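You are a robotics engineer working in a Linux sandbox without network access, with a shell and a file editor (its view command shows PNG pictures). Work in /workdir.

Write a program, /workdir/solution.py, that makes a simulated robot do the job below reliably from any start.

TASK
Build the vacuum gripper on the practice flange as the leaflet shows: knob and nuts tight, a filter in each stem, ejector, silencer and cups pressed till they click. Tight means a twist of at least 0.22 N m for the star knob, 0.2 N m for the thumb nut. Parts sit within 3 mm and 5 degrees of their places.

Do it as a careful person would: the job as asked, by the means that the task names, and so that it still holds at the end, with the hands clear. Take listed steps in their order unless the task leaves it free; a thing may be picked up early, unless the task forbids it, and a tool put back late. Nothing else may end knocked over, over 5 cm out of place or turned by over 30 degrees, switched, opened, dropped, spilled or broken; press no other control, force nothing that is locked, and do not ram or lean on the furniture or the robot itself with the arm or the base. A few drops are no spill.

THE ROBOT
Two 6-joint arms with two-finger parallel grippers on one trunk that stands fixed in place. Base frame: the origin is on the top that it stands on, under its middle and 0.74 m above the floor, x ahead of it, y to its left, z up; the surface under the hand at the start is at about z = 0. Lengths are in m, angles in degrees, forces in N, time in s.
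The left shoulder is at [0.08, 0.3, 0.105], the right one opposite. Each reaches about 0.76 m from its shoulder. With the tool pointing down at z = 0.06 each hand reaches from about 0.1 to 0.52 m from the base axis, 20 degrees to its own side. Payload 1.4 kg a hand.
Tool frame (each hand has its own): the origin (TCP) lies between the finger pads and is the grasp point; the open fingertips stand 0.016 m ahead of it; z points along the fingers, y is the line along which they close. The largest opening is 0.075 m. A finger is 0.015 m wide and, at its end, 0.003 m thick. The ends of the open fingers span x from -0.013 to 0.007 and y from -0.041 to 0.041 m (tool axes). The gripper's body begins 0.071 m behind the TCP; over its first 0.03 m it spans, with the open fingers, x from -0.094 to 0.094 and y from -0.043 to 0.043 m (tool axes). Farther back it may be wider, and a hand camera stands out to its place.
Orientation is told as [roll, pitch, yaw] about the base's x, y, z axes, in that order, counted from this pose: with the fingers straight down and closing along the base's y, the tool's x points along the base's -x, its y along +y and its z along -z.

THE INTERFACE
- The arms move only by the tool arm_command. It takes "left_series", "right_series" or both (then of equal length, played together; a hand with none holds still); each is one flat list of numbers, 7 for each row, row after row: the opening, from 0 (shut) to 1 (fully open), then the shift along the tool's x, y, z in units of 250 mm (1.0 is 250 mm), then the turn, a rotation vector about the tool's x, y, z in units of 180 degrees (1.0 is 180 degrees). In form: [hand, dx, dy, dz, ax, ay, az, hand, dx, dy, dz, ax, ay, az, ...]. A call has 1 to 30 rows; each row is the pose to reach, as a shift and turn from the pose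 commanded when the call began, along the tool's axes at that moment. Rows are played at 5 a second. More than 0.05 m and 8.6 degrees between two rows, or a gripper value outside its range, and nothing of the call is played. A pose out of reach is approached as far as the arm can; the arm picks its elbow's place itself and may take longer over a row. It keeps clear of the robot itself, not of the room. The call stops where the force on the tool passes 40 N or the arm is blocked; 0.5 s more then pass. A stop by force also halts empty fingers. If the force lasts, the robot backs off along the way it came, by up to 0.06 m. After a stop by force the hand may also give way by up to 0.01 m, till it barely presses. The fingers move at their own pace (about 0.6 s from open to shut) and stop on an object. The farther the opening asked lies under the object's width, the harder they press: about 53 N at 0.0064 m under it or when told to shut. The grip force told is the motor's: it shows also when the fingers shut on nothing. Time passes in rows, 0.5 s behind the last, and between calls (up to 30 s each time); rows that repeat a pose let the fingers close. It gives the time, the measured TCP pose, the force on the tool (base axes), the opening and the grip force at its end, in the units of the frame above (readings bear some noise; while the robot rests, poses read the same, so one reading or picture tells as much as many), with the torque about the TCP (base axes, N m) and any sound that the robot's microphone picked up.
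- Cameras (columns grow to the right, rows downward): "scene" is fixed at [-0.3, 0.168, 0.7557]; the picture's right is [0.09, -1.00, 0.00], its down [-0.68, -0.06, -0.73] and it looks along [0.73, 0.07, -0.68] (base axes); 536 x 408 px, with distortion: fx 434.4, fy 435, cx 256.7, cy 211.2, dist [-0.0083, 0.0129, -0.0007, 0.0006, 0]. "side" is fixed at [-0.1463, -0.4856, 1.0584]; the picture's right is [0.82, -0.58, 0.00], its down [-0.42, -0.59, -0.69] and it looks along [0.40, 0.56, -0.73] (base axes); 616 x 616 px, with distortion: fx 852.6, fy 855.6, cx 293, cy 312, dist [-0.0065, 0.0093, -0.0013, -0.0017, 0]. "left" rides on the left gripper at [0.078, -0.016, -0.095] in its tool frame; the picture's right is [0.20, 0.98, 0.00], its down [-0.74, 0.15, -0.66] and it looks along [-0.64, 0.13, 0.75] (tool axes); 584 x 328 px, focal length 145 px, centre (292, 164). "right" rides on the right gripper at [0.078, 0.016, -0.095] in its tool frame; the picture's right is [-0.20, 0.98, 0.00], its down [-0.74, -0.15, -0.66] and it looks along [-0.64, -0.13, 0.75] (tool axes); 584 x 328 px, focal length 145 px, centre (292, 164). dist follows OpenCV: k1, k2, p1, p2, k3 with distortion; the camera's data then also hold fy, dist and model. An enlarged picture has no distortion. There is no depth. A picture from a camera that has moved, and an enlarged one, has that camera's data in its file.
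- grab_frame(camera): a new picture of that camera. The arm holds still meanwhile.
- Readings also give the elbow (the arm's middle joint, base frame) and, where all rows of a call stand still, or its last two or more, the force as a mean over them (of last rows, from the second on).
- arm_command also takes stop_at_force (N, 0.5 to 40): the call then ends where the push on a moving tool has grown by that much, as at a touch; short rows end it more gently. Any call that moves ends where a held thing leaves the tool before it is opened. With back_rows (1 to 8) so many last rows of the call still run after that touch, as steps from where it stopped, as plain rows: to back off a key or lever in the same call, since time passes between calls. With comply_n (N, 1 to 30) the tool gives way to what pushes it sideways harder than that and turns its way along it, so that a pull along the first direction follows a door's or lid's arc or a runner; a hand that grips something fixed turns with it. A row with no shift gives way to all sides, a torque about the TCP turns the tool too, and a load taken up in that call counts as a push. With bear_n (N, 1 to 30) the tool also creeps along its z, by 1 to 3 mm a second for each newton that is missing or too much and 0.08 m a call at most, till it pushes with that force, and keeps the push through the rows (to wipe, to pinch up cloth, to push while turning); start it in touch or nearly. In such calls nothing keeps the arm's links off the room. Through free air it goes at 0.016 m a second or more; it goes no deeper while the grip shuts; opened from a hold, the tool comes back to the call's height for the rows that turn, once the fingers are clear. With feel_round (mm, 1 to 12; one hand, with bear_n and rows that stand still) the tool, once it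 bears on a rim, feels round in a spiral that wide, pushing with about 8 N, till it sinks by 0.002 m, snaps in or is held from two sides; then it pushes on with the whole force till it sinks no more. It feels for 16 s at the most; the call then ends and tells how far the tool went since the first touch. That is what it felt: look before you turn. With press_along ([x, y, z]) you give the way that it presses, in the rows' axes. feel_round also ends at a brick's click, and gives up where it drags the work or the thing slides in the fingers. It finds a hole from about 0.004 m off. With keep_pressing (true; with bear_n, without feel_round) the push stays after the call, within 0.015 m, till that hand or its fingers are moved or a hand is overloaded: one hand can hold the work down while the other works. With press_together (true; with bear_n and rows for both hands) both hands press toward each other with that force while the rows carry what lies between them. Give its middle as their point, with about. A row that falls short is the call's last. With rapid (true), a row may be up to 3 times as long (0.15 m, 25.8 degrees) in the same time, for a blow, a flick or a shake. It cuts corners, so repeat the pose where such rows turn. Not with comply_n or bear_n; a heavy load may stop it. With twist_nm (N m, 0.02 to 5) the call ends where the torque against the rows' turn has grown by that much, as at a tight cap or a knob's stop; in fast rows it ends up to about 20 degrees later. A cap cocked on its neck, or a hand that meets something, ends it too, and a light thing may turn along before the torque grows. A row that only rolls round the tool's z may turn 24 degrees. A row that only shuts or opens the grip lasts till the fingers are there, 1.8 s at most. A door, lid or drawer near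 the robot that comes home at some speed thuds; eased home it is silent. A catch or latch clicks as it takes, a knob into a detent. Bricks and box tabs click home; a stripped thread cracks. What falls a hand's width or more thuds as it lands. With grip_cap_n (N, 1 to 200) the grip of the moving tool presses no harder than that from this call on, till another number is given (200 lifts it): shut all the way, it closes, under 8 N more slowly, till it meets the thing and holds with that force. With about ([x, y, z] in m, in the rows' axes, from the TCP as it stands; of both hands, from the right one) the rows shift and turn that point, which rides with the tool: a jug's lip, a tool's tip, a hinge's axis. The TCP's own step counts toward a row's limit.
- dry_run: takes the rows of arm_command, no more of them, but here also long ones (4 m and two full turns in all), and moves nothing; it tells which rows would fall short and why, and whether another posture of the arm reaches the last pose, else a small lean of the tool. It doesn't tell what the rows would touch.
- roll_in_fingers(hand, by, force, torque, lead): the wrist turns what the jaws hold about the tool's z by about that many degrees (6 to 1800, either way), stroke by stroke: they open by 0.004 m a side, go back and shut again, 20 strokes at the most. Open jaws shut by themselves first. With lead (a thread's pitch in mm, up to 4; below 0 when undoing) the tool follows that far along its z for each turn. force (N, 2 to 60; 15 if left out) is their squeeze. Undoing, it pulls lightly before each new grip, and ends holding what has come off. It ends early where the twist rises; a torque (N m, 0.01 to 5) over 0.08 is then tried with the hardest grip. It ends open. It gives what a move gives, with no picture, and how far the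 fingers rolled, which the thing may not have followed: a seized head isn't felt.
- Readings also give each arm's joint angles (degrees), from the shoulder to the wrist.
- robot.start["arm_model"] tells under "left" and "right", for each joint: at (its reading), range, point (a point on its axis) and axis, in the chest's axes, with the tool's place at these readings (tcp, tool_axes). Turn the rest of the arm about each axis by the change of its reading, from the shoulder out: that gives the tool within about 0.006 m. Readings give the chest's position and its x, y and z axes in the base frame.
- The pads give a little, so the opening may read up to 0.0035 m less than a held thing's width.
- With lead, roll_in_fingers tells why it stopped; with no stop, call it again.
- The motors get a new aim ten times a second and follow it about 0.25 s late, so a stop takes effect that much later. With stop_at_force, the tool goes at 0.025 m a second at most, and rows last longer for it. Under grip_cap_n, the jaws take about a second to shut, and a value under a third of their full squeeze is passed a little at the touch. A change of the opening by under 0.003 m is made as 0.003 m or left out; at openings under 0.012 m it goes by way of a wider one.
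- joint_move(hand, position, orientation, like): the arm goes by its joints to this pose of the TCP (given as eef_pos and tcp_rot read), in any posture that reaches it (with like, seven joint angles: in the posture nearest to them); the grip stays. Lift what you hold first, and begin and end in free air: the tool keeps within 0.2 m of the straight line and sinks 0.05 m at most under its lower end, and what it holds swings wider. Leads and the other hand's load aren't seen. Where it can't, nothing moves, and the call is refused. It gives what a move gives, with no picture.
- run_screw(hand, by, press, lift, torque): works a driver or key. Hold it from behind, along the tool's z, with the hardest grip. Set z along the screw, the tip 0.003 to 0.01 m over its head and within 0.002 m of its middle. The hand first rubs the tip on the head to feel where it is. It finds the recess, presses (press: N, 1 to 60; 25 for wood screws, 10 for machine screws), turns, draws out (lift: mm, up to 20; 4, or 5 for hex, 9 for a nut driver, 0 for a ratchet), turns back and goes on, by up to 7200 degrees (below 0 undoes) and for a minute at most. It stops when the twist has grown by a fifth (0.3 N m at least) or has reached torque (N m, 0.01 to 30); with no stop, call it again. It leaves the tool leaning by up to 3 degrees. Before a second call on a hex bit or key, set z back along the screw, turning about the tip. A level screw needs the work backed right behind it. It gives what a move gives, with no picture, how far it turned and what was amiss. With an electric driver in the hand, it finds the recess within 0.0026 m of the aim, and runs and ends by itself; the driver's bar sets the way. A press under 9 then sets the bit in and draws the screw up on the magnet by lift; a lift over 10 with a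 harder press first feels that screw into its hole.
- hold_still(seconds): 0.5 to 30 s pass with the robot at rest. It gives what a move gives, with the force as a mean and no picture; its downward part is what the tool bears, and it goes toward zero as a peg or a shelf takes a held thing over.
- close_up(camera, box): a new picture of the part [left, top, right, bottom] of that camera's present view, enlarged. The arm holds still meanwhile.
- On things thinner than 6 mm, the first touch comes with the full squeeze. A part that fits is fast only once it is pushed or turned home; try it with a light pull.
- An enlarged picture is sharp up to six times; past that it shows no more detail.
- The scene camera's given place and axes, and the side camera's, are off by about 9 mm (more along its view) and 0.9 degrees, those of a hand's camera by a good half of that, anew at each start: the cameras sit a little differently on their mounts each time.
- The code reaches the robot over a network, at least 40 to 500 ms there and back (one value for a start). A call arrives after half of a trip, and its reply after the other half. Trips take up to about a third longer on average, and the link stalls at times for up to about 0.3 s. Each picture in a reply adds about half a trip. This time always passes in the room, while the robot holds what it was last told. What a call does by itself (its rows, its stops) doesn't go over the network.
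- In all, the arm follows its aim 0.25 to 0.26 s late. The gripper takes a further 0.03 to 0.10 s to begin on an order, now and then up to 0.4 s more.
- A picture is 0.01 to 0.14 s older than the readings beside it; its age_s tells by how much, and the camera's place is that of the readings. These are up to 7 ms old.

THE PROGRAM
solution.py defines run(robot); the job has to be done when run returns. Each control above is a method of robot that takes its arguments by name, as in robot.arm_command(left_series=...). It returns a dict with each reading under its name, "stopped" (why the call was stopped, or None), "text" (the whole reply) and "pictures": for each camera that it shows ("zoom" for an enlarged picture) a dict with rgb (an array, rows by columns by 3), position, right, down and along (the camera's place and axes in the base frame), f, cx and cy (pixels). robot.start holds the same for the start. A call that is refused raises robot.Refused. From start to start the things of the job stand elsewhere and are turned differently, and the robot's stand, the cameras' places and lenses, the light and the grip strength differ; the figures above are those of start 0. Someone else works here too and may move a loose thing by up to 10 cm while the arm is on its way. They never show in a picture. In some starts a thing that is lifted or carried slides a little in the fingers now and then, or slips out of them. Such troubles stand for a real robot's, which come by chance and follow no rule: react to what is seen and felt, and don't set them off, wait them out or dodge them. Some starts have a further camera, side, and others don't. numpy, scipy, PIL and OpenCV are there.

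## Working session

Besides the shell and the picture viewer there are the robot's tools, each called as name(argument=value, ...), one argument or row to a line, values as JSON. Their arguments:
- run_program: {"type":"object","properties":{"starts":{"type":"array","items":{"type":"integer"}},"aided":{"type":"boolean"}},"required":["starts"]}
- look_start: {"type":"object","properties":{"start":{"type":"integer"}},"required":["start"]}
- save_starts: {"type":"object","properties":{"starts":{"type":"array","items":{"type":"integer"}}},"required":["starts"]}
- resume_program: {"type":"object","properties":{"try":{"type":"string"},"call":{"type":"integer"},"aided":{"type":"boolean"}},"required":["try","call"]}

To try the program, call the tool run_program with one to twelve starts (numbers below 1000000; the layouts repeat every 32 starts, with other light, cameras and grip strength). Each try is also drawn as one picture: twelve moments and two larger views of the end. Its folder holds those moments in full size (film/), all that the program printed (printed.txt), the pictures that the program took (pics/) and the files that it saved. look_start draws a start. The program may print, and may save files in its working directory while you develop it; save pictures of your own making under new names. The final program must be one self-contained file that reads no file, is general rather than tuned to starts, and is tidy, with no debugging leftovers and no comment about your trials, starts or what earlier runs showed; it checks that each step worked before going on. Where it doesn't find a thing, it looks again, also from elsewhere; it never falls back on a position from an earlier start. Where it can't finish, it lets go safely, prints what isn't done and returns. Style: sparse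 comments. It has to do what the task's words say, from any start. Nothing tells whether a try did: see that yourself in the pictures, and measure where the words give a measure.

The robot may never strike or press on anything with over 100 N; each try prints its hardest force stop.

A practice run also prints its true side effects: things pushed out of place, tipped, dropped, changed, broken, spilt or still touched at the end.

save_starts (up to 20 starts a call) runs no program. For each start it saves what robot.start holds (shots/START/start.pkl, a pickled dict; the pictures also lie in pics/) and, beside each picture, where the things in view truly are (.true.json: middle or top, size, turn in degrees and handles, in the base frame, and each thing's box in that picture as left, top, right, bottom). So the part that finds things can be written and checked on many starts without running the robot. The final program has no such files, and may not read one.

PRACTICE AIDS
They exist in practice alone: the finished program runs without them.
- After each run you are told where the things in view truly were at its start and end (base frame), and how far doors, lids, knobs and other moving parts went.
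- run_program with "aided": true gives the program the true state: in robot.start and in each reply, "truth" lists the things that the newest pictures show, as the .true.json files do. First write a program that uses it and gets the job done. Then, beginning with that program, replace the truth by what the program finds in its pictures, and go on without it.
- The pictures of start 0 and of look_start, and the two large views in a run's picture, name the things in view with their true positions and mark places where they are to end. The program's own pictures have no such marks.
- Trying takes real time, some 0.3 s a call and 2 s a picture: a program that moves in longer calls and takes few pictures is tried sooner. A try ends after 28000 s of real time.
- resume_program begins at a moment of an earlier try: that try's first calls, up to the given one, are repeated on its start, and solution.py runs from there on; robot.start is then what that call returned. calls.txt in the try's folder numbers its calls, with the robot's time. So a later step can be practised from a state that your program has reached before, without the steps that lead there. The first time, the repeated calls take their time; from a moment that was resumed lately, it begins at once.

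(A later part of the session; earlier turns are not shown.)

```bash
cd /workdir; cat src/find.py src/plan.py
```

```text
# ---------------------------------------------------------------- finding things

COUNTS = {'frame': 1, 'tray': 1, 'keeper': 2, 'cup': 4, 'knob': 1, 'nut': 2, 'stem': 4, 'filter': 4, 'silencer': 1, 'ejector': 1}

# For each kind that stands on the table: its colour, and the height (mm) at which its outline is sought.
STOCK = {'flange': ('dark', 7), 'frame': ('blue', 14), 'tray': ('wood', 13), 'keeper': ('dark', 14), 'cup': ('green', 20),
         'knob': ('dark', 11), 'nut': ('yellow', 11)}
POCKETS = ([('stem', (48 * k - 96, 25, TRAY_TOP)) for k in range(4)] + [('filter', (48 * k - 96, -25, 4)) for k in range(4)]
           + [('silencer', (96, -25, TRAY_TOP)), ('ejector', (96, 25, TRAY_TOP))])
RED_AT = {'frame': (PORT_AT, 0, FRAME_THICK), 'tray': (96, 25, 30)}
OBLONG = ('flange', 'frame', 'tray', 'keeper')

# Coloured patches on the leaflet, in mm from its middle.
PRINT = {'green': [(83, -80), (166, -80), (83, -131), (166, -131), (-40, -69), (-61, -86), (7, -88), (-11, -106), (-113, -64)],
         'blue': [(-77, 84), (-54, 76), (-31, 68), (110, -105), (136, -105)], 'dark': [(-183, 69), (-122, 62), (-150, 52), (55, 80)]}


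def grown(image, by):
    return cv2.dilate(np.float32(image), np.ones((2 * by + 1,) * 2))


def sharpness(view):
    """Above 0 at edges, but not in soft shadows or in the picture's grain."""
    fine, coarse = (np.linalg.norm(view.slope(WHITE, blur), axis=2) for blur in (1, 3))
    return fine - 0.5 * coarse - 0.012 - 2 * np.percentile(fine, 35)


def colour_map(view, colour):
    """From 1 where the picture has that colour to -1 where it hasn't. Pale things stand out only by their edges."""
    image = cv2.GaussianBlur(view.image, (0, 0), 0.7)
    level = image.mean(2)
    r, g, b = np.moveaxis(image / (level[..., None] + 0.05), 2, 0)
    tint = np.abs(r - b) + np.abs(g - (r + b) / 2)
    excess = {'blue': lambda: b - r - 0.5, 'green': lambda: g - (r + b) / 2 - 0.3, 'red': lambda: r - g - 0.8, 'wood': lambda: r - b - 0.25,
              'yellow': lambda: np.minimum((r + g) / 2 - b - 0.55, 0.8 - r + g),
              'dark': lambda: np.minimum(0.5 - level, 0.4 - tint),
              'pale': lambda: np.minimum(grown(np.minimum(level - 0.45, 0.35 - tint), 3), 8 * grown(sharpness(view), 1))}[colour]()
    return np.clip(excess / 0.1, -1, 1)


def sample(view, image, P):
    C = apply(inv(view.T), P)
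    uv = np.where(C[..., 2:] > 0.03, view.pixels(C), -9).clip(-9, 9999).astype(np.float32)
    return cv2.remap(image, uv, None, cv2.INTER_LINEAR)


def template(kind, yaw, pitch):
    """Weights that add up to 1/2 over a kind's coloured outline and to -1/2 over a ring round it."""
    shape = SHAPES[kind]
    n = int((shape.radius + 0.022) / pitch)
    P = np.dstack([*np.meshgrid(*[np.arange(-n, n + 1) * pitch] * 2), np.zeros((2 * n + 1,) * 2)]) @ rz(yaw)
    own, other = np.zeros((2, 2 * n + 1, 2 * n + 1), bool)
    for solid in shape.solids:
        mask = own if solid.cue == STOCK[kind][0] else other
        mask |= solid.inside(P + solid.centre[2] * UP)
    away = cv2.distanceTransform(np.uint8(~own), cv2.DIST_L2, 3) * pitch
    ring, own = (away > 0.008) & (away < 0.022), own & ~other
    return np.float32(own / own.sum() - ring / ring.sum()) / 2


def on_bench(flange, P):
    """Whether points lie where parts can stand, and not behind the leaflet with its pictures of them."""
    x, y, _ = np.moveaxis(apply(inv(flange.T), P), -1, 0)
    return (np.abs(x) < 0.65) & (y > -0.45) & (y < np.where(np.abs(x) < 0.24, 0.19, 0.3))


def candidates(cell, view, kind, most=4):
    """Poses at which the view seems to show a new thing of that kind, the likeliest first."""
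    colour, height = STOCK[kind]
    known = [t.body() for t in cell.things] + cell.hands()
    covered = cv2.dilate(np.uint8(view.outlines([p for b in known for p in b.pieces()]) | view.blocked), np.ones((3, 3)))
    pitch = max(0.003, SHAPES[kind].radius / 22)
    x, y = np.meshgrid(np.arange(-0.05, 1.05, pitch), np.arange(-0.85, 0.85, pitch))
    P = np.dstack([x, y, np.full_like(x, height * MM)])
    signs = sample(view, np.where(covered, np.float32(0), colour_map(view, colour)), P)
    signs *= view.T[2, 3] > 0.35 * np.linalg.norm(P - view.T[:3, 3], axis=2)
    yaws = np.radians(np.arange(0, 180, 7.5)) if kind in OBLONG else [0.0]
    scores = np.array([cv2.filter2D(signs, -1, template(kind, yaw, pitch), borderType=cv2.BORDER_CONSTANT) for yaw in yaws])
    score = scores.max(0)
    for flange in cell.all('flange'):
        score *= on_bench(flange, P)
    found, taken = [], [t.p for t in cell.all(kind)]
    while len(found) < most:
        for p in taken:
            score[np.hypot(x - p[0], y - p[1]) < max(0.035, 0.7 * SHAPES[kind].radius)] = 0
        k = np.unravel_index(score.argmax(), score.shape)
        if score[k] < (0.4 if kind == 'tray' else 0.5):
            break
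        found.append(pose([x[k], y[k], 0], rz(yaws[scores[:, k[0], k[1]].argmax()])))
        note('   candidate', kind, show(found[-1]), '%.2f' % score[k])
        taken = [P[k]]
    return found


def right_way(cell, view, kind, T):
    """Of a pose and its half turn: the flange faces the robot, and frame and tray have a red end."""
    def merit(T):
        if kind == 'flange':
            return T[:2, 1] @ T[:2, 3]
        patch = np.mgrid[-12:13:3, -12:13:3, 0:1][..., 0].T * MM + np.array(RED_AT[kind]) * MM
        return sample(view, red, apply(T, patch)).mean() + 0.05 * T[:3, 0] @ cell.all('flange')[0].T[:3, 0]
    red = colour_map(view, 'red')
    return max(T, T @ pose(R=rz(math.pi)), key=merit) if kind == 'flange' or kind in RED_AT else T


def confirm(cell, camera, kind, T):
    """Takes a thing in, if a close-up shows its edges."""
    view = cell.snap(camera, T[:3, 3], SHAPES[kind].radius + 0.025)
    T = right_way(cell, view, kind, T)
    if kind == 'keeper':
        thing = cell.add(kind, raised(T, REST_TOP * MM / 2), None, spread(4, 6, 2, 5))
    else:
        thing = cell.add(kind, T, None, spread(4, 0.2, 0.1, 5 * (kind in OBLONG)))
    cell.belief.sighted(thing, camera, kind in OBLONG)
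    fit = cell.fit(view, [thing])
    draw(fit, [thing])
    twice = any(np.linalg.norm(t.p - fit.bodies[0].T[:3, 3]) < 0.02 for t in cell.all(kind)[:-1])
    if twice or fit.support[0] < 0.6 or fit.count[0] < (150 if kind == 'flange' else 80 if kind in OBLONG else 50):
        cell.forget(thing)
        return None
    cell.belief.accept(fit)
    return thing


def find_leaflet(view, flange):
    """How well the leaflet's print fits the view, and the pose in the flange's frame at which it does."""
    shifts = np.mgrid[-0.12:0.14:0.004, 0.2:0.34:0.004, 0:1].reshape(3, -1, 1).transpose(1, 2, 0)
    maps = {colour: cv2.GaussianBlur((colour_map(view, colour) + 1) / 2 * ~view.blocked, (0, 0), 1) for colour in PRINT}
    best = 0.0, None
    for yaw in np.radians(np.arange(-8, 9)):
        turned = pose(R=rz(yaw)) @ LEAFLET
        score = np.hstack([sample(view, maps[colour], apply(flange.T, shifts + apply(turned, np.pad(points, ((0, 0), (0, 1))) * MM)))
                           for colour, points in PRINT.items()]).mean(1)
        if score.max() > best[0]:
            best = score.max(), pose(shifts[score.argmax(), 0], rz(yaw))
    return best


# Round kinds, which may topple: their colour, the leans (degrees) at which they come to rest, the lean from which they
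# safely drop into such a pose, and the heights (mm) at which they can be pinched.
Rests = collections.namedtuple('Rests', 'colour leans slack waists')
RESTS = {'stem': Rests('pale', (0, 95, 180), 7, (25, 11, 35)), 'filter': Rests('pale', (0, 90), 12, (14, 20, 6)),
         'silencer': Rests('yellow', (0, 90, 180), 3, (19, 27, 7)), 'ejector': Rests('red', (0, 90, 180), 3, (19, 27, 7)),
         'knob': Rests('dark', (0, 90, 180, 50), 12, (12,)), 'nut': Rests('yellow', (0, 90, 180, 56), 12, (12,)),
         'cup': Rests('green', (0, 90, 180), 15, (20,))}


def resting(kind, R, p, floor):
    """The pose of a part that rests, turned by R, on a floor with its middle over p."""
    body = Body(kind, pose(R=R))
    return pose([*(p - body.middle())[:2], floor - body.floor()], R)


def stray_patches(cell, view, kind, most=4):
    """Points at which the view shows a patch of a kind's colour that no known thing explains."""
    colour, shape, pitch = RESTS[kind].colour, SHAPES[kind], 0.002
    solids = [(apply(t.T, s.outline[0]), isinstance(s, Slab) and s.cue != colour) for t in cell.things for s in t.shape.solids]
    known = [points for points, floor in solids if not floor] + [apply(t.T, mark[1]) for t in cell.things for mark in t.shape.marks]
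    known += [p for b in cell.hands() + cell.furniture() if b.kind != 'wall' for p in b.pieces()]
    x, y = np.meshgrid(np.arange(-0.05, 1.05, pitch), np.arange(-0.85, 0.85, pitch))
    P = np.dstack([x, y, np.full_like(x, 0.015)])
    signs, covered, floors = (sample(view, cv2.GaussianBlur(np.float32(image), (0, 0), 1), P) for image in (
        (colour_map(view, colour) + 1) / 2, view.outlines(known) | view.blocked, view.outlines([points for points, floor in solids if floor])))
    signs *= (1 - grown(covered, 1)) * (1 - (colour == 'pale') * grown(floors, 1) * grown(1 - floors, 1))
    signs *= view.T[2, 3] > 0.35 * np.linalg.norm(P - view.T[:3, 3], axis=2)
    size = math.sqrt(shape.radius * (shape.top - shape.bottom) / 2) / pitch
    score = (cv2.GaussianBlur(signs, (0, 0), 0.6 * size) - cv2.GaussianBlur(signs, (0, 0), 2 * size)) * on_bench(cell.all('flange')[0], P)
    found = []
    while len(found) < most and score.max() > 0.08:
        k = np.unravel_index(score.argmax(), score.shape)
        found.append(P[k])
        note('   patch', kind, P[k] * 1e3, '%.2f' % score[k])
        score[np.hypot(x - x[k], y - y[k]) < 2.5 * size * pitch] = 0
    return found


def resting_poses(cell, view, kind, p):
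    """The poses in which a part that shows at a point may rest on the table or on a plate, or stand in a hole."""
    uv = view.project(p)
    plates = [(t, s, round(t.p[2] + s.z1, 3)) for t in cell.things for s in t.shape.solids if isinstance(s, Slab)]
    for lean, floor in itertools.product(np.radians(RESTS[kind].leans), {0} | {top for *_, top in plates}):
        middle = view.on_level(uv, floor + Body(kind, resting(kind, ry(lean), p, 0)).middle()[2])
        top, under = max([(0, '')] + [(top, t.kind) for t, s, top in plates if s.inside(apply(inv(t.T), middle))])
        if top == floor:
            for yaw in np.radians(np.arange(0, 360, 30)) if 0 < lean < 3 else [0]:
                yield resting(kind, rz(yaw) @ ry(lean), middle, floor)
            if under in ('tray', 'frame') and not lean and kind not in STOCK:
                for R in [np.eye(3)] + [rz(yaw) @ ry(0.35) for yaw in np.radians(np.arange(0, 360, 60)) if kind == 'filter']:
                    yield resting(kind, R, middle, floor - 0.01)


def resting_spread(body, xy, z, pitch, yaw):
    """Spread of a round part that turns about its middle, but not about its own axis; from mm and degrees."""
    if abs(body.T[2, 2]) > 0.99:
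        return spread(xy, 0.4)
    axes = np.radians([pitch * unit(np.cross(UP, body.T[:3, 2])), yaw * UP])
    return np.hstack([spread(xy, z)[:, :3], turns(axes, body.T[:3, 3] - body.middle())])


def identify(cell, camera, kind, p, least=8):
    """Takes a close-up, and fits the pose that best explains what shows near a point; None if none does."""
    view = cell.snap(camera, p, 0.045)
    others = [t.body() for t in cell.in_view(view)] + cell.hands()

    def ranked(poses, doubt, bar):
        fits = [Fit(view, [body], resting_spread(body, *doubt), others) for body in (Body(kind, T) for T in poses)]
        return sorted(((fit.count[0] * (fit.support[0] - bar), k, fit) for k, fit in enumerate(fits) if fit.count[0] > 30), reverse=True)

    rough = [fit.bodies[0] for *_, fit in ranked(resting_poses(cell, view, kind, p), (10, 2, 6, 10), 0.3)[:3]]
    if not rough:
        return None
    propped = ranked([body.T for body in rough], (4, 2, 6, 10), 0.68)
    flat = ranked(resting_poses(cell, view, kind, rough[0].middle()), (4, 0.4, 1, 10), 0.6)
    for merit, _, fit in propped[:1] + flat[:2]: note('     guess', '%.2f/%d %.0f' % (fit.support[0], fit.count[0], merit), fit.bodies[0].middle() * 1e3, 'lean %.0f yaw %.0f' % (math.degrees(lean_of(fit.bodies[0].T)), math.degrees(math.atan2(*fit.bodies[0].T[1::-1, 2]))))
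    return max(propped + flat + [(least, 0, None)], key=lambda entry: entry[0])[2]


def admit(cell, fit):
    """Takes in the part that a close-up was identified as."""
    body = fit.bodies[0]
    thing = cell.add(body.kind, body.T, None, resting_spread(body, 2, 0.7, 1, 4))
    cell.belief.sighted(thing, fit.view.camera, toppled(body.T))
    cell.match(fit.view, things=[thing])


# ---------------------------------------------------------------- planning

# Per kind, in mm: the fingertips' height over the part's origin, its width in the grip, the opening to come at it with,
# and the heights over its seat at which it meets what takes it and at which it comes to rest.
Part = collections.namedtuple('Part', 'floor width opening entry rest')
PARTS = {kind: Part(*np.array(sizes) * MM) for kind, sizes in {
    'frame': (5, 48, 68, 30, 0), 'knob': (6, 34, 48, 14, 7), 'stem': (19, 21, 36, 10, 0), 'keeper': (1.5, 33, 50, 36, 0),
    'nut': (7, 25, 37, 12, 5), 'silencer': (15, 17, 33, 10, 0), 'ejector': (15, 21, 36, 10, 0), 'filter': (18, 10.5, 26, 12, 0),
    'cup': (13, 38, 58, 20, 0)}.items()}
THREADS = {'knob': (1.25 * MM, 0.55), 'nut': (1.0 * MM, 0.45)}  # pitch, and the twist to read (N m), friction included
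SNAPS = ('silencer', 'ejector', 'cup')
HEADINGS = {'frame': (0.0, math.pi), 'keeper': (math.pi / 2, -math.pi / 2)}
TILTS = np.radians([16, 10, 22, 28, 3, 33, 37, 41, 45, -6, -14])
SLEWS = np.radians(np.arange(-105, 106, 15))
HOVER, APPROACH = 0.045, 0.028
TURNING_TILTS = np.radians([*range(-48, -30, 2), *range(-30, 36, 6), *range(36, 51, 2)])
HOOK = np.array([0.002, 0, 0.012])
TIP_CORNERS = np.array([(-7, 0, 13), (6, 0, 13)]) * MM

# The tool's pose in the part's frame, the part's turn in its seat, and how far the hand can turn it on from there.
Grip = collections.namedtuple('Grip', 'cost hold turn stroke tilt', defaults=(0, 0, 0))
NO_GRIP = Grip(math.inf, None)
Drag = collections.namedtuple('Drag', 'tips end angles play')


class Seat(Node):
    """A place for a part, on a thing or on the table."""

    def __init__(self, kind, local, parent=None, entry=0.0, final=False):
        super().__init__(local, parent)
        self.kind, self.entry, self.final = kind, entry, final
        self.part, self.grip, self.done, self.failed = None, NO_GRIP, False, []


def stance(kind, heading, tilt):
    R = tool_axes(heading, tilt)
    p = -0.012 * R[:, 2]
    p[2] = PARTS[kind].floor + 0.013 * math.cos(tilt) + 0.007 * abs(math.sin(tilt))
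    return pose(p, R)


def best_heading(room, kind, T, tilt, rises, limit, headings):
    """The cost and heading of the handiest stance at a part's pose."""
    bearing, best = room.arm.bearing(T[:3, 3]) - yaw_of(T), (math.inf, 0.0)
    for cost, heading in sorted((0.12 * abs(wrap(h - bearing)), h) for h in headings or bearing + SLEWS):
        if cost >= best[0]:
            break
        strain = room.strain(T @ stance(kind, heading, tilt), PARTS[kind].opening, rises, min(limit, best[0] - cost))
        if strain < limit:
            best = min(best, (cost + strain, heading))
    return best


def best_stroke(room, kind, T, tilt, rises, limit):
    """The cost, first heading and length of the longest clockwise stroke at a seat."""
    bearing, step = room.arm.bearing(T[:3, 3]) - yaw_of(T), math.radians(10)
    first, best = None, (math.inf, 0.0, 0.0)
    for heading in bearing + step * np.arange(10, -11, -1):
        if room.strain(T @ stance(kind, heading, tilt), PARTS[kind].opening, rises if first is None else rises[:1], limit) >= limit:
            first = None
        elif first is None:
            first = heading
        elif first - heading > 4.5 * step:
            best = min(best, (1.5 / (first - heading), first, first - heading))
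    return best


def taking_cost(arm, kind, T, bodies, limit, tilts=TILTS):
    room = Room(arm, bodies + [Body(kind, T)])
    return min(best_heading(room, kind, T, tilt, (0, HOVER), limit, HEADINGS.get(kind))[0] + abs(tilt) for tilt in tilts)


def pressing_hold(arm, part, bodies):
    """The handiest hold from which a seated part can be pressed home, or None."""
    room, found = Room(arm, bodies), []
    bearing = arm.bearing(part.p) - yaw_of(part.T)
    for tilt, slew in itertools.product(TILTS, SLEWS):
        hold = stance(part.kind, bearing + slew, tilt)
        if arm.can_press(part.T @ hold, part.p):
            strain = room.strain(part.T @ hold, PARTS[part.kind].opening, (0, HOVER / 2, HOVER), 0.95)
            if strain < 0.95:
                found.append((strain + abs(tilt - 0.2) + 0.12 * abs(slew), len(found), hold))
    return min(found)[2] if found else None


def liftable(arm, part, bodies):
    lift = np.vstack([apply(raised(part.T, rise), part.shape.points) for rise in (0.02, 0.035, 0.05, 0.07)])
    return Room(arm, bodies).clearance(lift).min() > (-0.002 if toppled(part.T) else 0.003)


def plan(arm, source, seat, before, after, limit):
    """The best grip to take a part from a pose, among the bodies before, to a seat, among the bodies after."""
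    kind, best = seat.kind, NO_GRIP
    part, goal = Body(kind, source), Body(kind, seat.T)
    if toppled(source) or not liftable(arm, part, before):
        return best
    here, there = Room(arm, before + [part]), Room(arm, after + [goal])
    rises = (0, seat.entry, seat.entry + APPROACH)
    for tilt in TILTS:
        for headings in [[h] for h in HEADINGS[kind]] if kind == 'frame' else [HEADINGS.get(kind)]:
            cost = 0.5 * abs(tilt - TILTS[0]) + 0.3 * seat.failed.count(tilt) + 0.2 * (seat.final and kind in SNAPS and tilt > 0.5)
            if cost < best.cost:
                taking, heading = best_heading(here, kind, source, tilt, (0, HOVER / 2, HOVER), limit, headings)
                cost += taking
            if cost >= best.cost:
                continue
            if seat.final and kind in THREADS:
                giving, last, stroke = best_stroke(there, kind, seat.T, tilt, rises, limit)
            else:
                giving, last, stroke = *best_heading(there, kind, seat.T, tilt, rises, limit, headings), 0
            if cost + giving < best.cost:
                best = Grip(cost + giving, stance(kind, heading, tilt), last - heading, stroke, tilt)
    return best


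def free_spots(arm, part, bodies):
    """Poses on the bench with room around them for a part, the handiest first."""
    flange, room, shape = arm.cell.all('flange')[0], Room(arm, bodies), part.shape
    rim = shape.points[::1 + len(shape.points) // 40] * [1, 1, 0]
    turns, spots = np.radians([0, 25, -25] if part.kind in OBLONG else [0]), []
    for x, y, turn in itertools.product(np.arange(-0.39, 0.4, 0.03), np.arange(-0.3, 0.13, 0.03), turns):
        p = apply(flange.T, [x, y, 0]) * [1, 1, 0] - shape.bottom * UP
        if 0.22 < arm.away(p) < 0.44:
            T = pose(p, rz(min((arm.bearing(p) + turn - h for h in HEADINGS.get(part.kind, [0])), key=lambda a: abs(wrap(a - yaw_of(part.T))))))
            room_left = room.clearance(np.vstack([apply(T, rim + z * UP) for z in (0.01, 0.045)])).min()
            if room_left > 0.02 and apply(inv(flange.T) @ T, rim)[:, 1].min() > -0.33:
                spots.append((0.5 * np.linalg.norm(p - part.p) + 0.1 * abs(turn) - 5 * min(room_left, 0.06), len(spots), T))
    return [T for *_, T in sorted(spots)]


def pinch(part, waist, heading, tilt):
    """The tool's pose with the pads on a waist of a round part in any pose, and their tips clear of what it rests on."""
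    R = tool_axes(heading, tilt)
    T = pose(apply(part.T, waist * MM * UP) - 0.007 * R[:, 2], R)
    return raised(T, max(0, part.floor() + 0.002 - apply(T, TIP_CORNERS)[:, 2].min()))


def pinches(arm, part, bodies, lean, limit):
    """The handiest holds on a round part from which the hand can put it down at a lean, each with the hand's tilt then."""
    kind, axis, room, found = part.kind, part.T[:3, 2], Room(arm, bodies + [part]), []
    slack = math.radians(RESTS[kind].slack if lean == 0 else 12)
    headings = arm.bearing(part.middle()) + SLEWS if axis[2] < -0.99 else math.atan2(axis[1], axis[0]) + np.array([0, math.pi])
    for waist in RESTS[kind].waists:
        for heading, tilt in itertools.product(headings, TURNING_TILTS):
            T, ends = pinch(part, waist, heading, tilt), []
            hold = inv(part.T) @ T
            for last in TURNING_TILTS:
                R = tool_axes(0, last) @ hold[:3, :3].T
                miss = abs(lean_of(R) - math.radians(lean)) / slack
                low = 1 - lowest(placed(resting(kind, R, part.T[:3, 3], 0) @ hold, room.sole)) / 0.018 if miss < 1 else math.inf
                ends += [(0.4 * miss + max(0, low) + 0.3 * abs(last), last)] * bool(low < limit)
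            strain = room.strain(T, PARTS[kind].opening, (0, HOVER / 2, HOVER), limit) if ends else math.inf
            found += [(strain + 0.2 * abs(tilt) + cost, len(found), last, hold) for cost, last in sorted(ends)[:1] if strain < limit]
        if found:
            return [(last, hold) for *_, last, hold in sorted(found)[:4]]
    return []


def landings(arm, kind, holds, bodies, spots, limit):
    """Seats, with their grips, in which a pinched part can be put down; spot by spot, the handiest first."""
    room = Room(arm, bodies)
    for spot, slew in itertools.product(spots, sorted(SLEWS, key=abs)):
        for last, hold in holds:
            seat = Seat(kind, resting(kind, tool_axes(arm.bearing(spot) + slew, last) @ hold[:3, :3].T, spot, 0))
            seat.grip = Grip(room.strain(seat.T @ hold, PARTS[kind].opening, (0, APPROACH), limit), hold)
            if seat.grip.cost < limit:
                yield seat
                break


def plan_turn(arm, part, bodies, spots):
    """The next step that brings a toppled part upright: a quarter turn, or else a move to where that can be made."""
    lying = RESTS[part.kind].leans[1]
    now, then = (180, lying) if lean_of(part.T) > 2.4 else (lying, 0)
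    for lean, limit in itertools.product((then, now), (0.7, 0.9)) if liftable(arm, part, bodies) else ():
        seats = landings(arm, part.kind, pinches(arm, part, bodies, lean, limit), bodies, spots, limit)
        for seat in itertools.islice(seats, 0, 150, 7 if lean == 180 else 1):
            R = rz(math.atan2(seat.T[1, 2], seat.T[0, 2])) @ ry(math.radians(lean))
            laid = Body(part.kind, resting(part.kind, R, Body(part.kind, seat.T).middle(), 0))
            if lean == then or pinches(arm, laid, bodies, then, 0.7):
                return seat
    return None


def hook_pose(arm, tip, slew, tilt, roll):
    R = tool_axes(arm.bearing(tip) + slew, tilt) @ rz(roll)
    return pose(tip - R @ HOOK, R)


def hook_point(arm, keeper):
    """Where shut fingertips catch a keeper: in its nearer hole."""
    hole = min((apply(keeper.T, [0, s * STEM_AT[1] * MM, 0]) for s in (-1, 1)), key=arm.away)
    return hole + 0.001 * rz(arm.bearing(hole))[:, 0] + 0.003 * UP


def drag_path(arm, keeper, veer, bend):
    """Places of the fingertips, which sink to the table, veer aside for some steps and then head for the arm's foot,
    and poses of the keeper, which trails them."""
    tips, poses = [hook_point(arm, keeper)], [pose(keeper.p * [1, 1, 0])]
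    for step in range(16):
        tip = (tips[-1] - 0.02 * rz(arm.bearing(tips[-1]) + veer * (step < bend))[:, 0]) * [1, 1, 0]
        x, y, _ = trail = unit(poses[-1][:3, 3] - tip)
        poses.append(pose(tip + 0.06 * trail, rz(math.atan2(x, -y))))
        tips.append(tip + max(0.0005, tips[-1][2] - 0.007) * UP)
    return tips, poses


def eased(arm, start, tip, slew, tilt, roll):
    """The hand straightens up as it comes nearer."""
    return hook_pose(arm, tip, slew, math.asin(max(0.4, math.sin(tilt) - 2.6 * (arm.away(start) - arm.away(tip)))), roll)


def hook_angles(room, start):
    """Slews, tilts and rolls at which the hand can hook a point, the handiest first."""
    found = []
    for slew, roll in itertools.product(np.radians([0, -12, 12, -24, 24]), np.radians([-60, 60, -40, 40, -78, 78, -92, 92])):
        strains = [(room.strain(hook_pose(room.arm, start, slew, tilt, roll), 0, (0, 0.024), 1), tilt) for tilt in np.radians(np.arange(28, 73, 1.5))]
        cost, tilt = min((2 * strain + tilt if strain < 1 else math.inf, tilt) for strain, tilt in strains)
        if cost < math.inf:
            found.append((cost + 0.5 * abs(slew) + 0.3 * abs(abs(roll) - 1.05), slew, tilt, roll))
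    return [angles for _, *angles in sorted(found)]


def plan_drag(arm, keeper, bodies, play):
    """The path and the hand's angles by which a far keeper can be drawn to where the hand can take it,
    even if it comes to lie turned by the play (degrees) and that many millimetres short."""
    start, room = hook_point(arm, keeper), Room(arm, bodies)
    outward, ways = unit((start - keeper.p) * [1, 1, 0]), []
    for veer, bend in [(0, 0)] + list(itertools.product(np.radians([-12, 12, -24, 24, -36, 36, -48, 48, -60]), (4, 9))):
        tips, poses = drag_path(arm, keeper, veer, bend)
        if (tips[1] - start) @ outward < 0.002:
            continue
        swept = np.array([apply(T, [[0, y, 0.005] for y in (-0.055, 0, 0.06)]) for T in poses])
        margins = np.minimum.accumulate(room.clearance(swept[3:].reshape(-1, 3)).reshape(-1, 3).min(1))
        ways += [(0.3 * abs(veer) + 0.03 * n - 10 * min(margins[n - 3], 0.05), tips[:n + 1], poses[n])
                 for n in range(4, len(tips), 2) if margins[n - 3] > 0.027 and arm.away(poses[n][:3, 3]) < 0.61]
    choices = hook_angles(room, start)
    for limit, (_, tips, end) in itertools.product((0.6, 0.9), sorted(ways, key=lambda way: way[0]) if choices else []):
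        short = play * MM * rz(arm.bearing(end[:3, 3]))[:, 0]
        ends = [end] + [nudged(end, np.r_[short, 0, 0, math.radians(s * play)]) for s in (-1, 1)]
        if all(taking_cost(arm, 'keeper', T, bodies, 0.6 if T is end else 0.8, np.radians([16, 28, 35, 41, 45])) < math.inf for T in ends):
            for angles in choices:
                if all(room.strain(eased(arm, start, tip, *angles), 0) < limit for tip in tips[:1:-2]):
                    return Drag(tips, end, angles, play)
    return None
```

```bash
cd /workdir; cat src/skills.py
```

```text
# ---------------------------------------------------------------- handling one part

STATIONS = [(0, -0.03), (0.2, 0.03), (-0.25, -0.05), (0.16, -0.15), (-0.27, 0.12), (0.36, -0.08), (0, -0.2), (0.4, 0.08),
            (-0.42, 0), (0.36, -0.25), (-0.25, -0.2), (0, 0.12)]
PECKS = np.array([(0, 0)] * 3 + [(1.1, 0), (-1.1, 0), (0, 1.1), (0, -1.1), (1.5, 1.5), (-1.5, -1.5), (1.5, -1.5), (-1.5, 1.5)]) * MM
SEEN, UNSEEN = 0.45, 0.3
LEANING = spread(1.2, 0.7, 11)


def in_hand(along, swing):
    """Spread of a held part: it may sit off along the pads (mm) and swing between them (degrees)."""
    return np.diag([along * MM, 0.3 * MM, along * MM, *np.radians([0.5, swing, 0.5])])


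class Worker:
    """One arm that finds, takes and fits parts."""

    def __init__(self, cell, arm):
        self.cell, self.arm = cell, arm
        self.fitted, self.home, self.leaflet_fit, self.begun = cell.all('flange'), None, 0.33, False
        self.pockets = [(kind, pose(np.array(at) * MM)) for kind, at in POCKETS]

    def bodies(self, *but):
        return [t.body() for t in self.cell.things if t not in but and t is not self.arm.held]

    def loose(self, kind=None):
        return [t for t in self.cell.things if kind in (None, t.kind) and t not in self.fitted and t is not self.arm.held]

    def go(self, T, width=None):
        if width is not None:
            self.arm.grip = width / OPENING
        self.arm.play(Room(self.arm, self.bodies()).route(self.arm.joints(T)))

    def look(self, part, margin=0.025, camera=None, play=None, things=None):
        """The part's support in a close-up, or None if too little of it shows."""
        suspect = part
        if play is None and part.parent in self.loose('tray'):
            suspect, play = part.parent, spread(4, 0, 0, 2)
        elif play is None:
            play = in_hand(3, 5) if part is self.arm.held else spread(5, 0.3, 0.2, 4 * (part.kind in OBLONG or toppled(part.T)))
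        at, radius = apply(part.T, part.shape.top * UP / 2), part.shape.radius if camera else min(part.shape.radius, 0.05)
        return self.cell.look(camera or self.arm.camera, at, radius + margin, suspect=suspect, play=play, things=things).get(part)

    def look_again(self, part, camera=None):
        """Looks for a part alone, which may have shifted or come to lean in its pocket."""
        return self.look(part, 0.04, camera, LEANING if part.parent else None, [part])

    def overlook(self, p, height=0.14):
        """Takes the hand's camera to where it sees a point."""
        arm, room = self.arm, Room(self.arm, self.bodies())
        ahead = rz(arm.bearing(p))[:, 0]
        for back, tilt in itertools.product((0.02, 0.06, -0.04, 0.1, 0.15, 0.2, 0.25, 0.3), np.radians([5, 20, 35, -10])):
            T = pose(p * [1, 1, 0] - back * ahead + height * UP, tool_axes(arm.bearing(p), tilt))
            if room.strain(T, OPENING, limit=0.2) < 0.2:
                return self.go(T, OPENING)
        raise Trouble('a place cannot be overlooked')

    def lacking(self):
        return [kind for kind, count in COUNTS.items() if len(self.cell.all(kind)) < count]

    def forget(self, thing):
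        if thing.kind == 'tray':
            self.pockets = [(t.kind, t.local) for t in self.cell.things if t.parent is thing]
        self.cell.forget(thing)

    def scan(self, camera, around):
        """Looks over a camera's whole view, drops what has gone and takes in what is new."""
        cell = self.cell
        view = cell.snap(camera)
        seen = cell.match(view)
        if self.leaflet_fit < 0.6:
            fit, T = find_leaflet(view, self.fitted[0])
            note('leaflet', camera.name, '%.2f' % fit, T is not None and show(T))
            if fit > self.leaflet_fit:
                self.leaflet_fit, cell.leaflets = fit, [T]
        for thing in self.loose():
            if thing in cell.things and seen.get(thing, 1) < SEEN and view.free(view.project(thing.p)):
                support = self.look_again(thing, camera)
                if support is not None and support < UNSEEN and not thing.parent:
                    note('gone', thing.kind, show(thing.T))
                    self.forget(thing)
        leads = []
        for kind in self.lacking():
            view.T = camera.T
            if kind in RESTS and self.begun:
                leads += self.leads(view, kind, around) if cell.all('tray') else []
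            elif kind in STOCK:
                for T in candidates(cell, view, kind, COUNTS[kind] + 2):
                    thing = kind in self.lacking() and confirm(cell, camera, kind, T)
                    if thing: note('found', kind, camera.name, show(thing.T))
                    for rider, local in self.pockets if thing and kind == 'tray' else ():
                        cell.add(rider, local.copy(), thing, spread(0.4, 0.2, 0.2))
        for lead in leads:
            self.follow(lead)

    def leads(self, view, kind, around):
        """Bodies that a camera takes for parts of a kind that have gone astray. Pale ones show only from near."""
        if RESTS[kind].colour == 'pale':
            view = self.cell.snap(view.camera, around, 0.11)
            self.cell.match(view)
        fits = (identify(self.cell, view.camera, kind, p) for p in stray_patches(self.cell, view, kind))
        return [fit.bodies[0] for fit in itertools.islice(filter(None, fits), COUNTS[kind] - len(self.cell.all(kind)))]

    def follow(self, lead):
        """Looks down on a lead from near, and takes the part in as it shows from there."""
        if lead.kind in self.lacking():
            with contextlib.suppress(Trouble):
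                self.overlook(lead.middle(), lead.middle()[2] + 0.08)
            self.cell.look(self.arm.camera)
            fit = identify(self.cell, self.arm.camera, lead.kind, lead.middle(), 5 if RESTS[lead.kind].colour == 'pale' else -10)
            if fit and all(np.linalg.norm(t.body().middle() - fit.bodies[0].middle()) > 0.01 for t in self.cell.all(lead.kind)):
                admit(self.cell, fit)
                note('found stray', lead.kind, show(self.cell.things[-1].T))

    def search(self, near=None):
        """Looks for what is lacking, from one place after another."""
        places = [apply(self.fitted[0].T, [x, y, 0]) for x, y in STATIONS]
        if near is not None:
            places = sorted(places + [near * [1, 1, 0]], key=lambda p: math.hypot(*(p - near)[:2]))
        for p in places:
            if not self.lacking():
                return
            try:
                self.overlook(p)
            except Trouble as trouble:
                note('no view', trouble)
                continue
            for camera in [self.arm.camera] + self.cell.fixed:
                if self.lacking() or len(self.cell.leaflets) > 1:
                    self.scan(camera, p)

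    def lose(self, part):
        place, tray = part.p, part.parent if part.parent in self.loose('tray') else None
        self.forget(tray if tray and (self.look(tray, camera=self.arm.camera) or 0) < SEEN else part)
        self.search(place)
        raise Trouble(f'the {part.kind} was not where it had been')

    def take(self, part, hold):
        """Comes down on a part and shuts the fingers on it."""
        arm, sizes, before = self.arm, PARTS[part.kind], part.T @ hold
        self.go(raised(before, HOVER), sizes.opening)
        if (self.look(part, 0.055) or 0) < SEEN and part not in self.fitted and (self.look_again(part) or 0) < UNSEEN:
            self.lose(part)
        if (np.linalg.norm(gap(before, part.T @ hold).reshape(2, 3), axis=1) > (0.012, 0.15)).any():
            raise Trouble(f'the {part.kind} has shifted')
        arm.line(raised(part.T @ hold, 0.027))
        arm.settle(raised(part.T @ hold, 0.025), 0.003, 1)
        self.look(part)
        arm.line(part.T @ hold)
        arm.settle(part.T @ hold, 0.0015)
        note('take', part.kind, gap(arm.T, part.T @ hold)[:3] * 1e3, arm.force)
        arm.set_width(0, grip_cap_n=15 if part.kind == 'cup' else 200)
        if not 0.75 * sizes.width < arm.width < sizes.width + 0.008:
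            raise Trouble(f'the fingers missed the {part.kind}')
        self.home = Seat(part.kind, part.local, part.parent, sizes.entry if part.parent else 0.0)
        self.home.grip = Grip(0, hold)
        local = inv(arm.T) @ part.T
        square = rot(np.cross(local[:3, :3] @ hold[:3, 1], [0, 1, 0]))
        self.cell.belief.attach(part, arm.tool, pose(local[:3, 3] * [1, 0, 1], square @ local[:3, :3]), in_hand(1.2, 1.5))
        arm.held = part
        note('took', part.kind, arm.width, show(part.local))

    def lift(self, part):
        arm = self.arm
        arm.line(pose(0.015 * (UP if toppled(part.T) else part.T[:3, 2])) @ arm.T, 0.005)
        arm.rise(HOVER - 0.015)
        if self.home.parent in self.loose('tray'):
            self.cell.belief.loosen(self.home.parent, spread(0.3, 0, 0, 0.1))
        self.look(part)
        note('lifted', show(part.local), arm.force)

    def insert(self, part, seat):
        """Lowers the held part into its seat, lined up by eye; where it meets a rim, it tries again a little aside."""
        arm, entry = self.arm, seat.entry
        rest = PARTS[part.kind].rest if seat.final else 0.0

        def over(height, aside=(0, 0)):
            T = seat.T @ pose(R=rz(seat.grip.turn)) @ inv(part.local)
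            return pose(rz(math.atan2(T[1, 1], T[0, 1]) - math.pi / 2) @ [*aside, height]) @ T

        def depth():
            note('  at', show(inv(seat.T) @ part.T), arm.force)
            return part.p[2] - seat.p[2]

        self.go(over(entry + APPROACH))
        self.look(part, 0.06)
        for attempt, aside in enumerate(PECKS):
            if entry:
                arm.line(over(entry + 0.007, aside))
                arm.settle(over(entry + 0.005, aside), 0.001, 1)
                for camera in self.cell.fixed if attempt == 1 or part.kind in OBLONG else ():
                    self.look(part, camera=camera)
                for _ in range(2):
                    self.look(part)
                    if arm.off(over(entry + 0.005, aside)) < 0.0007:
                        break
                    arm.settle(over(entry + 0.005, aside), 0.0007)
                depth()
                arm.line(over(entry - 0.010, aside), 0.0025)
                if depth() > entry - 0.004:
                    continue
            arm.line(over(rest - 0.005, aside), 0.003)
            if depth() < rest + 0.0025 or not entry:
                return arm.line(raised(arm.T, -0.002))
        arm.line(over(entry + 0.02))
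        raise Trouble(f'the {part.kind} does not go in')

    def leave(self, seat):
        """From here on the held part counts as standing in the seat."""
        part, self.arm.held = self.arm.held, None
        oblong = part.kind in OBLONG
        if seat.parent:
            local = seat.local @ pose(R=rz(seat.grip.turn))
            height = np.clip(part.p[2] - seat.p[2], 0, PARTS[part.kind].rest if seat.final else 0)
            self.cell.belief.attach(part, seat.parent, raised(local, height), spread(0.4, 2, 1, 1.2 * oblong))
        else:
            R = seat.T[:3, :3] if toppled(seat.T) else rz(yaw_of(part.T))
            self.cell.belief.attach(part, None, pose([*part.p[:2], seat.p[2]], R), spread(3, 0.3, 0.2, 2 * oblong))

    def let_go(self, kind):
        self.arm.set_width(PARTS[kind].opening)
        self.arm.rise(0.035)

    def screw(self, seat):
        """Runs the gripped part down its thread, stroke by stroke, and tightens it."""
        arm, part, grip = self.arm, seat.part, seat.grip
        (pitch, tight), opening = THREADS[part.kind], PARTS[part.kind].opening
        hold = inv(part.local)
        self.leave(seat)

        def at(angle, push=0.0):
            return arm.joints(raised(seat.T @ pose(R=rz(grip.turn - angle)) @ hold, part.local[2, 3] - seat.local[2, 3] - push))

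        def arc(a, b, push=0.0):
            return [at(angle, push) for angle in (*np.linspace(a, b, 2 + int(abs(b - a) / 0.13))[1:], b)]

        def turned():
            y = (seat.T @ pose(R=rz(grip.turn)) @ hold)[:3, 1]
            return (math.atan2(y[1], y[0]) - math.atan2(arm.T[1, 1], arm.T[0, 1]) + 1) % (2 * math.pi) - 1

        snug = False
        for stroke in range(round(9 * 2 * math.pi / grip.stroke) + 4):
            angle, twists = 0.0, []
            if not snug:
                snug = arm.play(arc(0, grip.stroke, 0.001), twist_nm=0.25) or arm.twist(seat.p) > 0.25
                angle = turned()
            while snug and angle < grip.stroke - (0.07 if twists else min(1.0, grip.stroke / 2)):
                angle += 0.07
                arm.play([at(angle)] * 2)
                twists.append(arm.twist(seat.p))
                if np.mean(([0] + twists)[-2:]) > tight or len(twists) >= 10 and np.mean(twists[-6:]) > 0.73 * tight:
                    note('tight', np.array(twists))
                    return arm.play([at(turned())])
                snug = len(twists) < 6 or np.mean(twists[-4:]) > 0.12
            note('stroke', stroke, '%.0f' % math.degrees(angle), snug, '%.2f' % arm.twist(seat.p), np.array(twists), arm.force, arm.width, show(part.local))
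            part.local[2, 3] = max(seat.local[2, 3], part.local[2, 3] - pitch * angle / (2 * math.pi))
            self.cell.belief.loosen(part, spread(0, 0.3))
            if twists:
                arm.play([at(turned())])
            arm.set_width(opening)
            hold = grip.hold
            arm.play(arc(angle, 0)[1::2] + [at(0)] * 2, rapid=True)
            if stroke % 5 < 2:
                self.look(part, play=spread(0.3, 3, 1))
                arm.play([at(0)] * 2)
            arm.set_width(0)
            if arm.width < 0.75 * PARTS[part.kind].width:
                raise Trouble(f'the fingers missed the {part.kind}')
        raise Trouble(f'the {part.kind} does not get tight')

    def press(self, seat):
        """Presses the gripped part home; if it slides in the fingers instead, their tips press on its top."""
        arm, part, cell = self.arm, seat.part, self.cell
        self.leave(seat)
        cell.heard.clear()
        arm.set_width(0, grip_cap_n=200)
        arm.press(seat.p)
        if not cell.clicked():
            self.let_go(part.kind)
            self.look(part, play=spread(0.5, 3, 2))
            hold = seat.grip.hold
            tips = pose(part.p + (part.shape.top - PARTS[part.kind].floor) * UP, rz(yaw_of(part.T))) @ hold
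            arm.set_width(0.026 if part.kind == 'cup' else 0.004)
            arm.settle(raised(tips, 0.006), 0.001)
            arm.line(raised(tips, -0.006 if part.kind == 'cup' else -0.002), 0.002)
            arm.press(seat.p)
            arm.rise(0.012)
        if not cell.clicked():
            raise Trouble(f'the {part.kind} does not click')

    def drag(self, keeper, way):
        """Hooks a keeper that lies too far to be gripped and draws it nearer."""
        arm = self.arm

        def hook(height):
            return hook_pose(arm, hook_point(arm, keeper) + height * UP, *way.angles)

        self.go(nudged(hook(0.05), np.r_[-0.03 * rz(arm.bearing(keeper.p))[:, 0], 0, 0, 0]), 0.03)
        if (self.look(keeper, 0.07) or 0) < UNSEEN and (self.look(keeper, 0.03) or 0) < UNSEEN:
            self.lose(keeper)
        way = plan_drag(arm, keeper, self.bodies(keeper), way.play / 2)
        if not way:
            raise Trouble('the keeper cannot be hooked')
        arm.set_width(0)
        arm.line(hook(0.022))
        arm.settle(hook(0.02), 0.001, 1)
        self.look(keeper, 0.04)
        arm.settle(hook(0.015), 0.001)
        arm.line(hook(0), 0.004)
        dip, shift = 0.0, (hook_point(arm, keeper) - way.tips[0]) * [1, 1, 0]
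        for tip in way.tips[1:]:
            arm.line(nudged(eased(arm, way.tips[0], tip, *way.angles), np.r_[shift - dip * UP, 0, 0, 0]), 0.007)
            dip = np.clip(dip + 0.6 * (apply(arm.T, HOOK)[2] - tip[2]), 0, 0.006)
            note('  drawn', tip * 1e3, apply(arm.T, HOOK) * 1e3, arm.force)
        arm.line(nudged(arm.T, np.r_[-0.012 * arm.T[:3, 2] + 0.004 * UP, 0, 0, 0]), 0.004)
        arm.rise(0.04)
        self.cell.forget(keeper)
        self.search(way.end[:3, 3])
```

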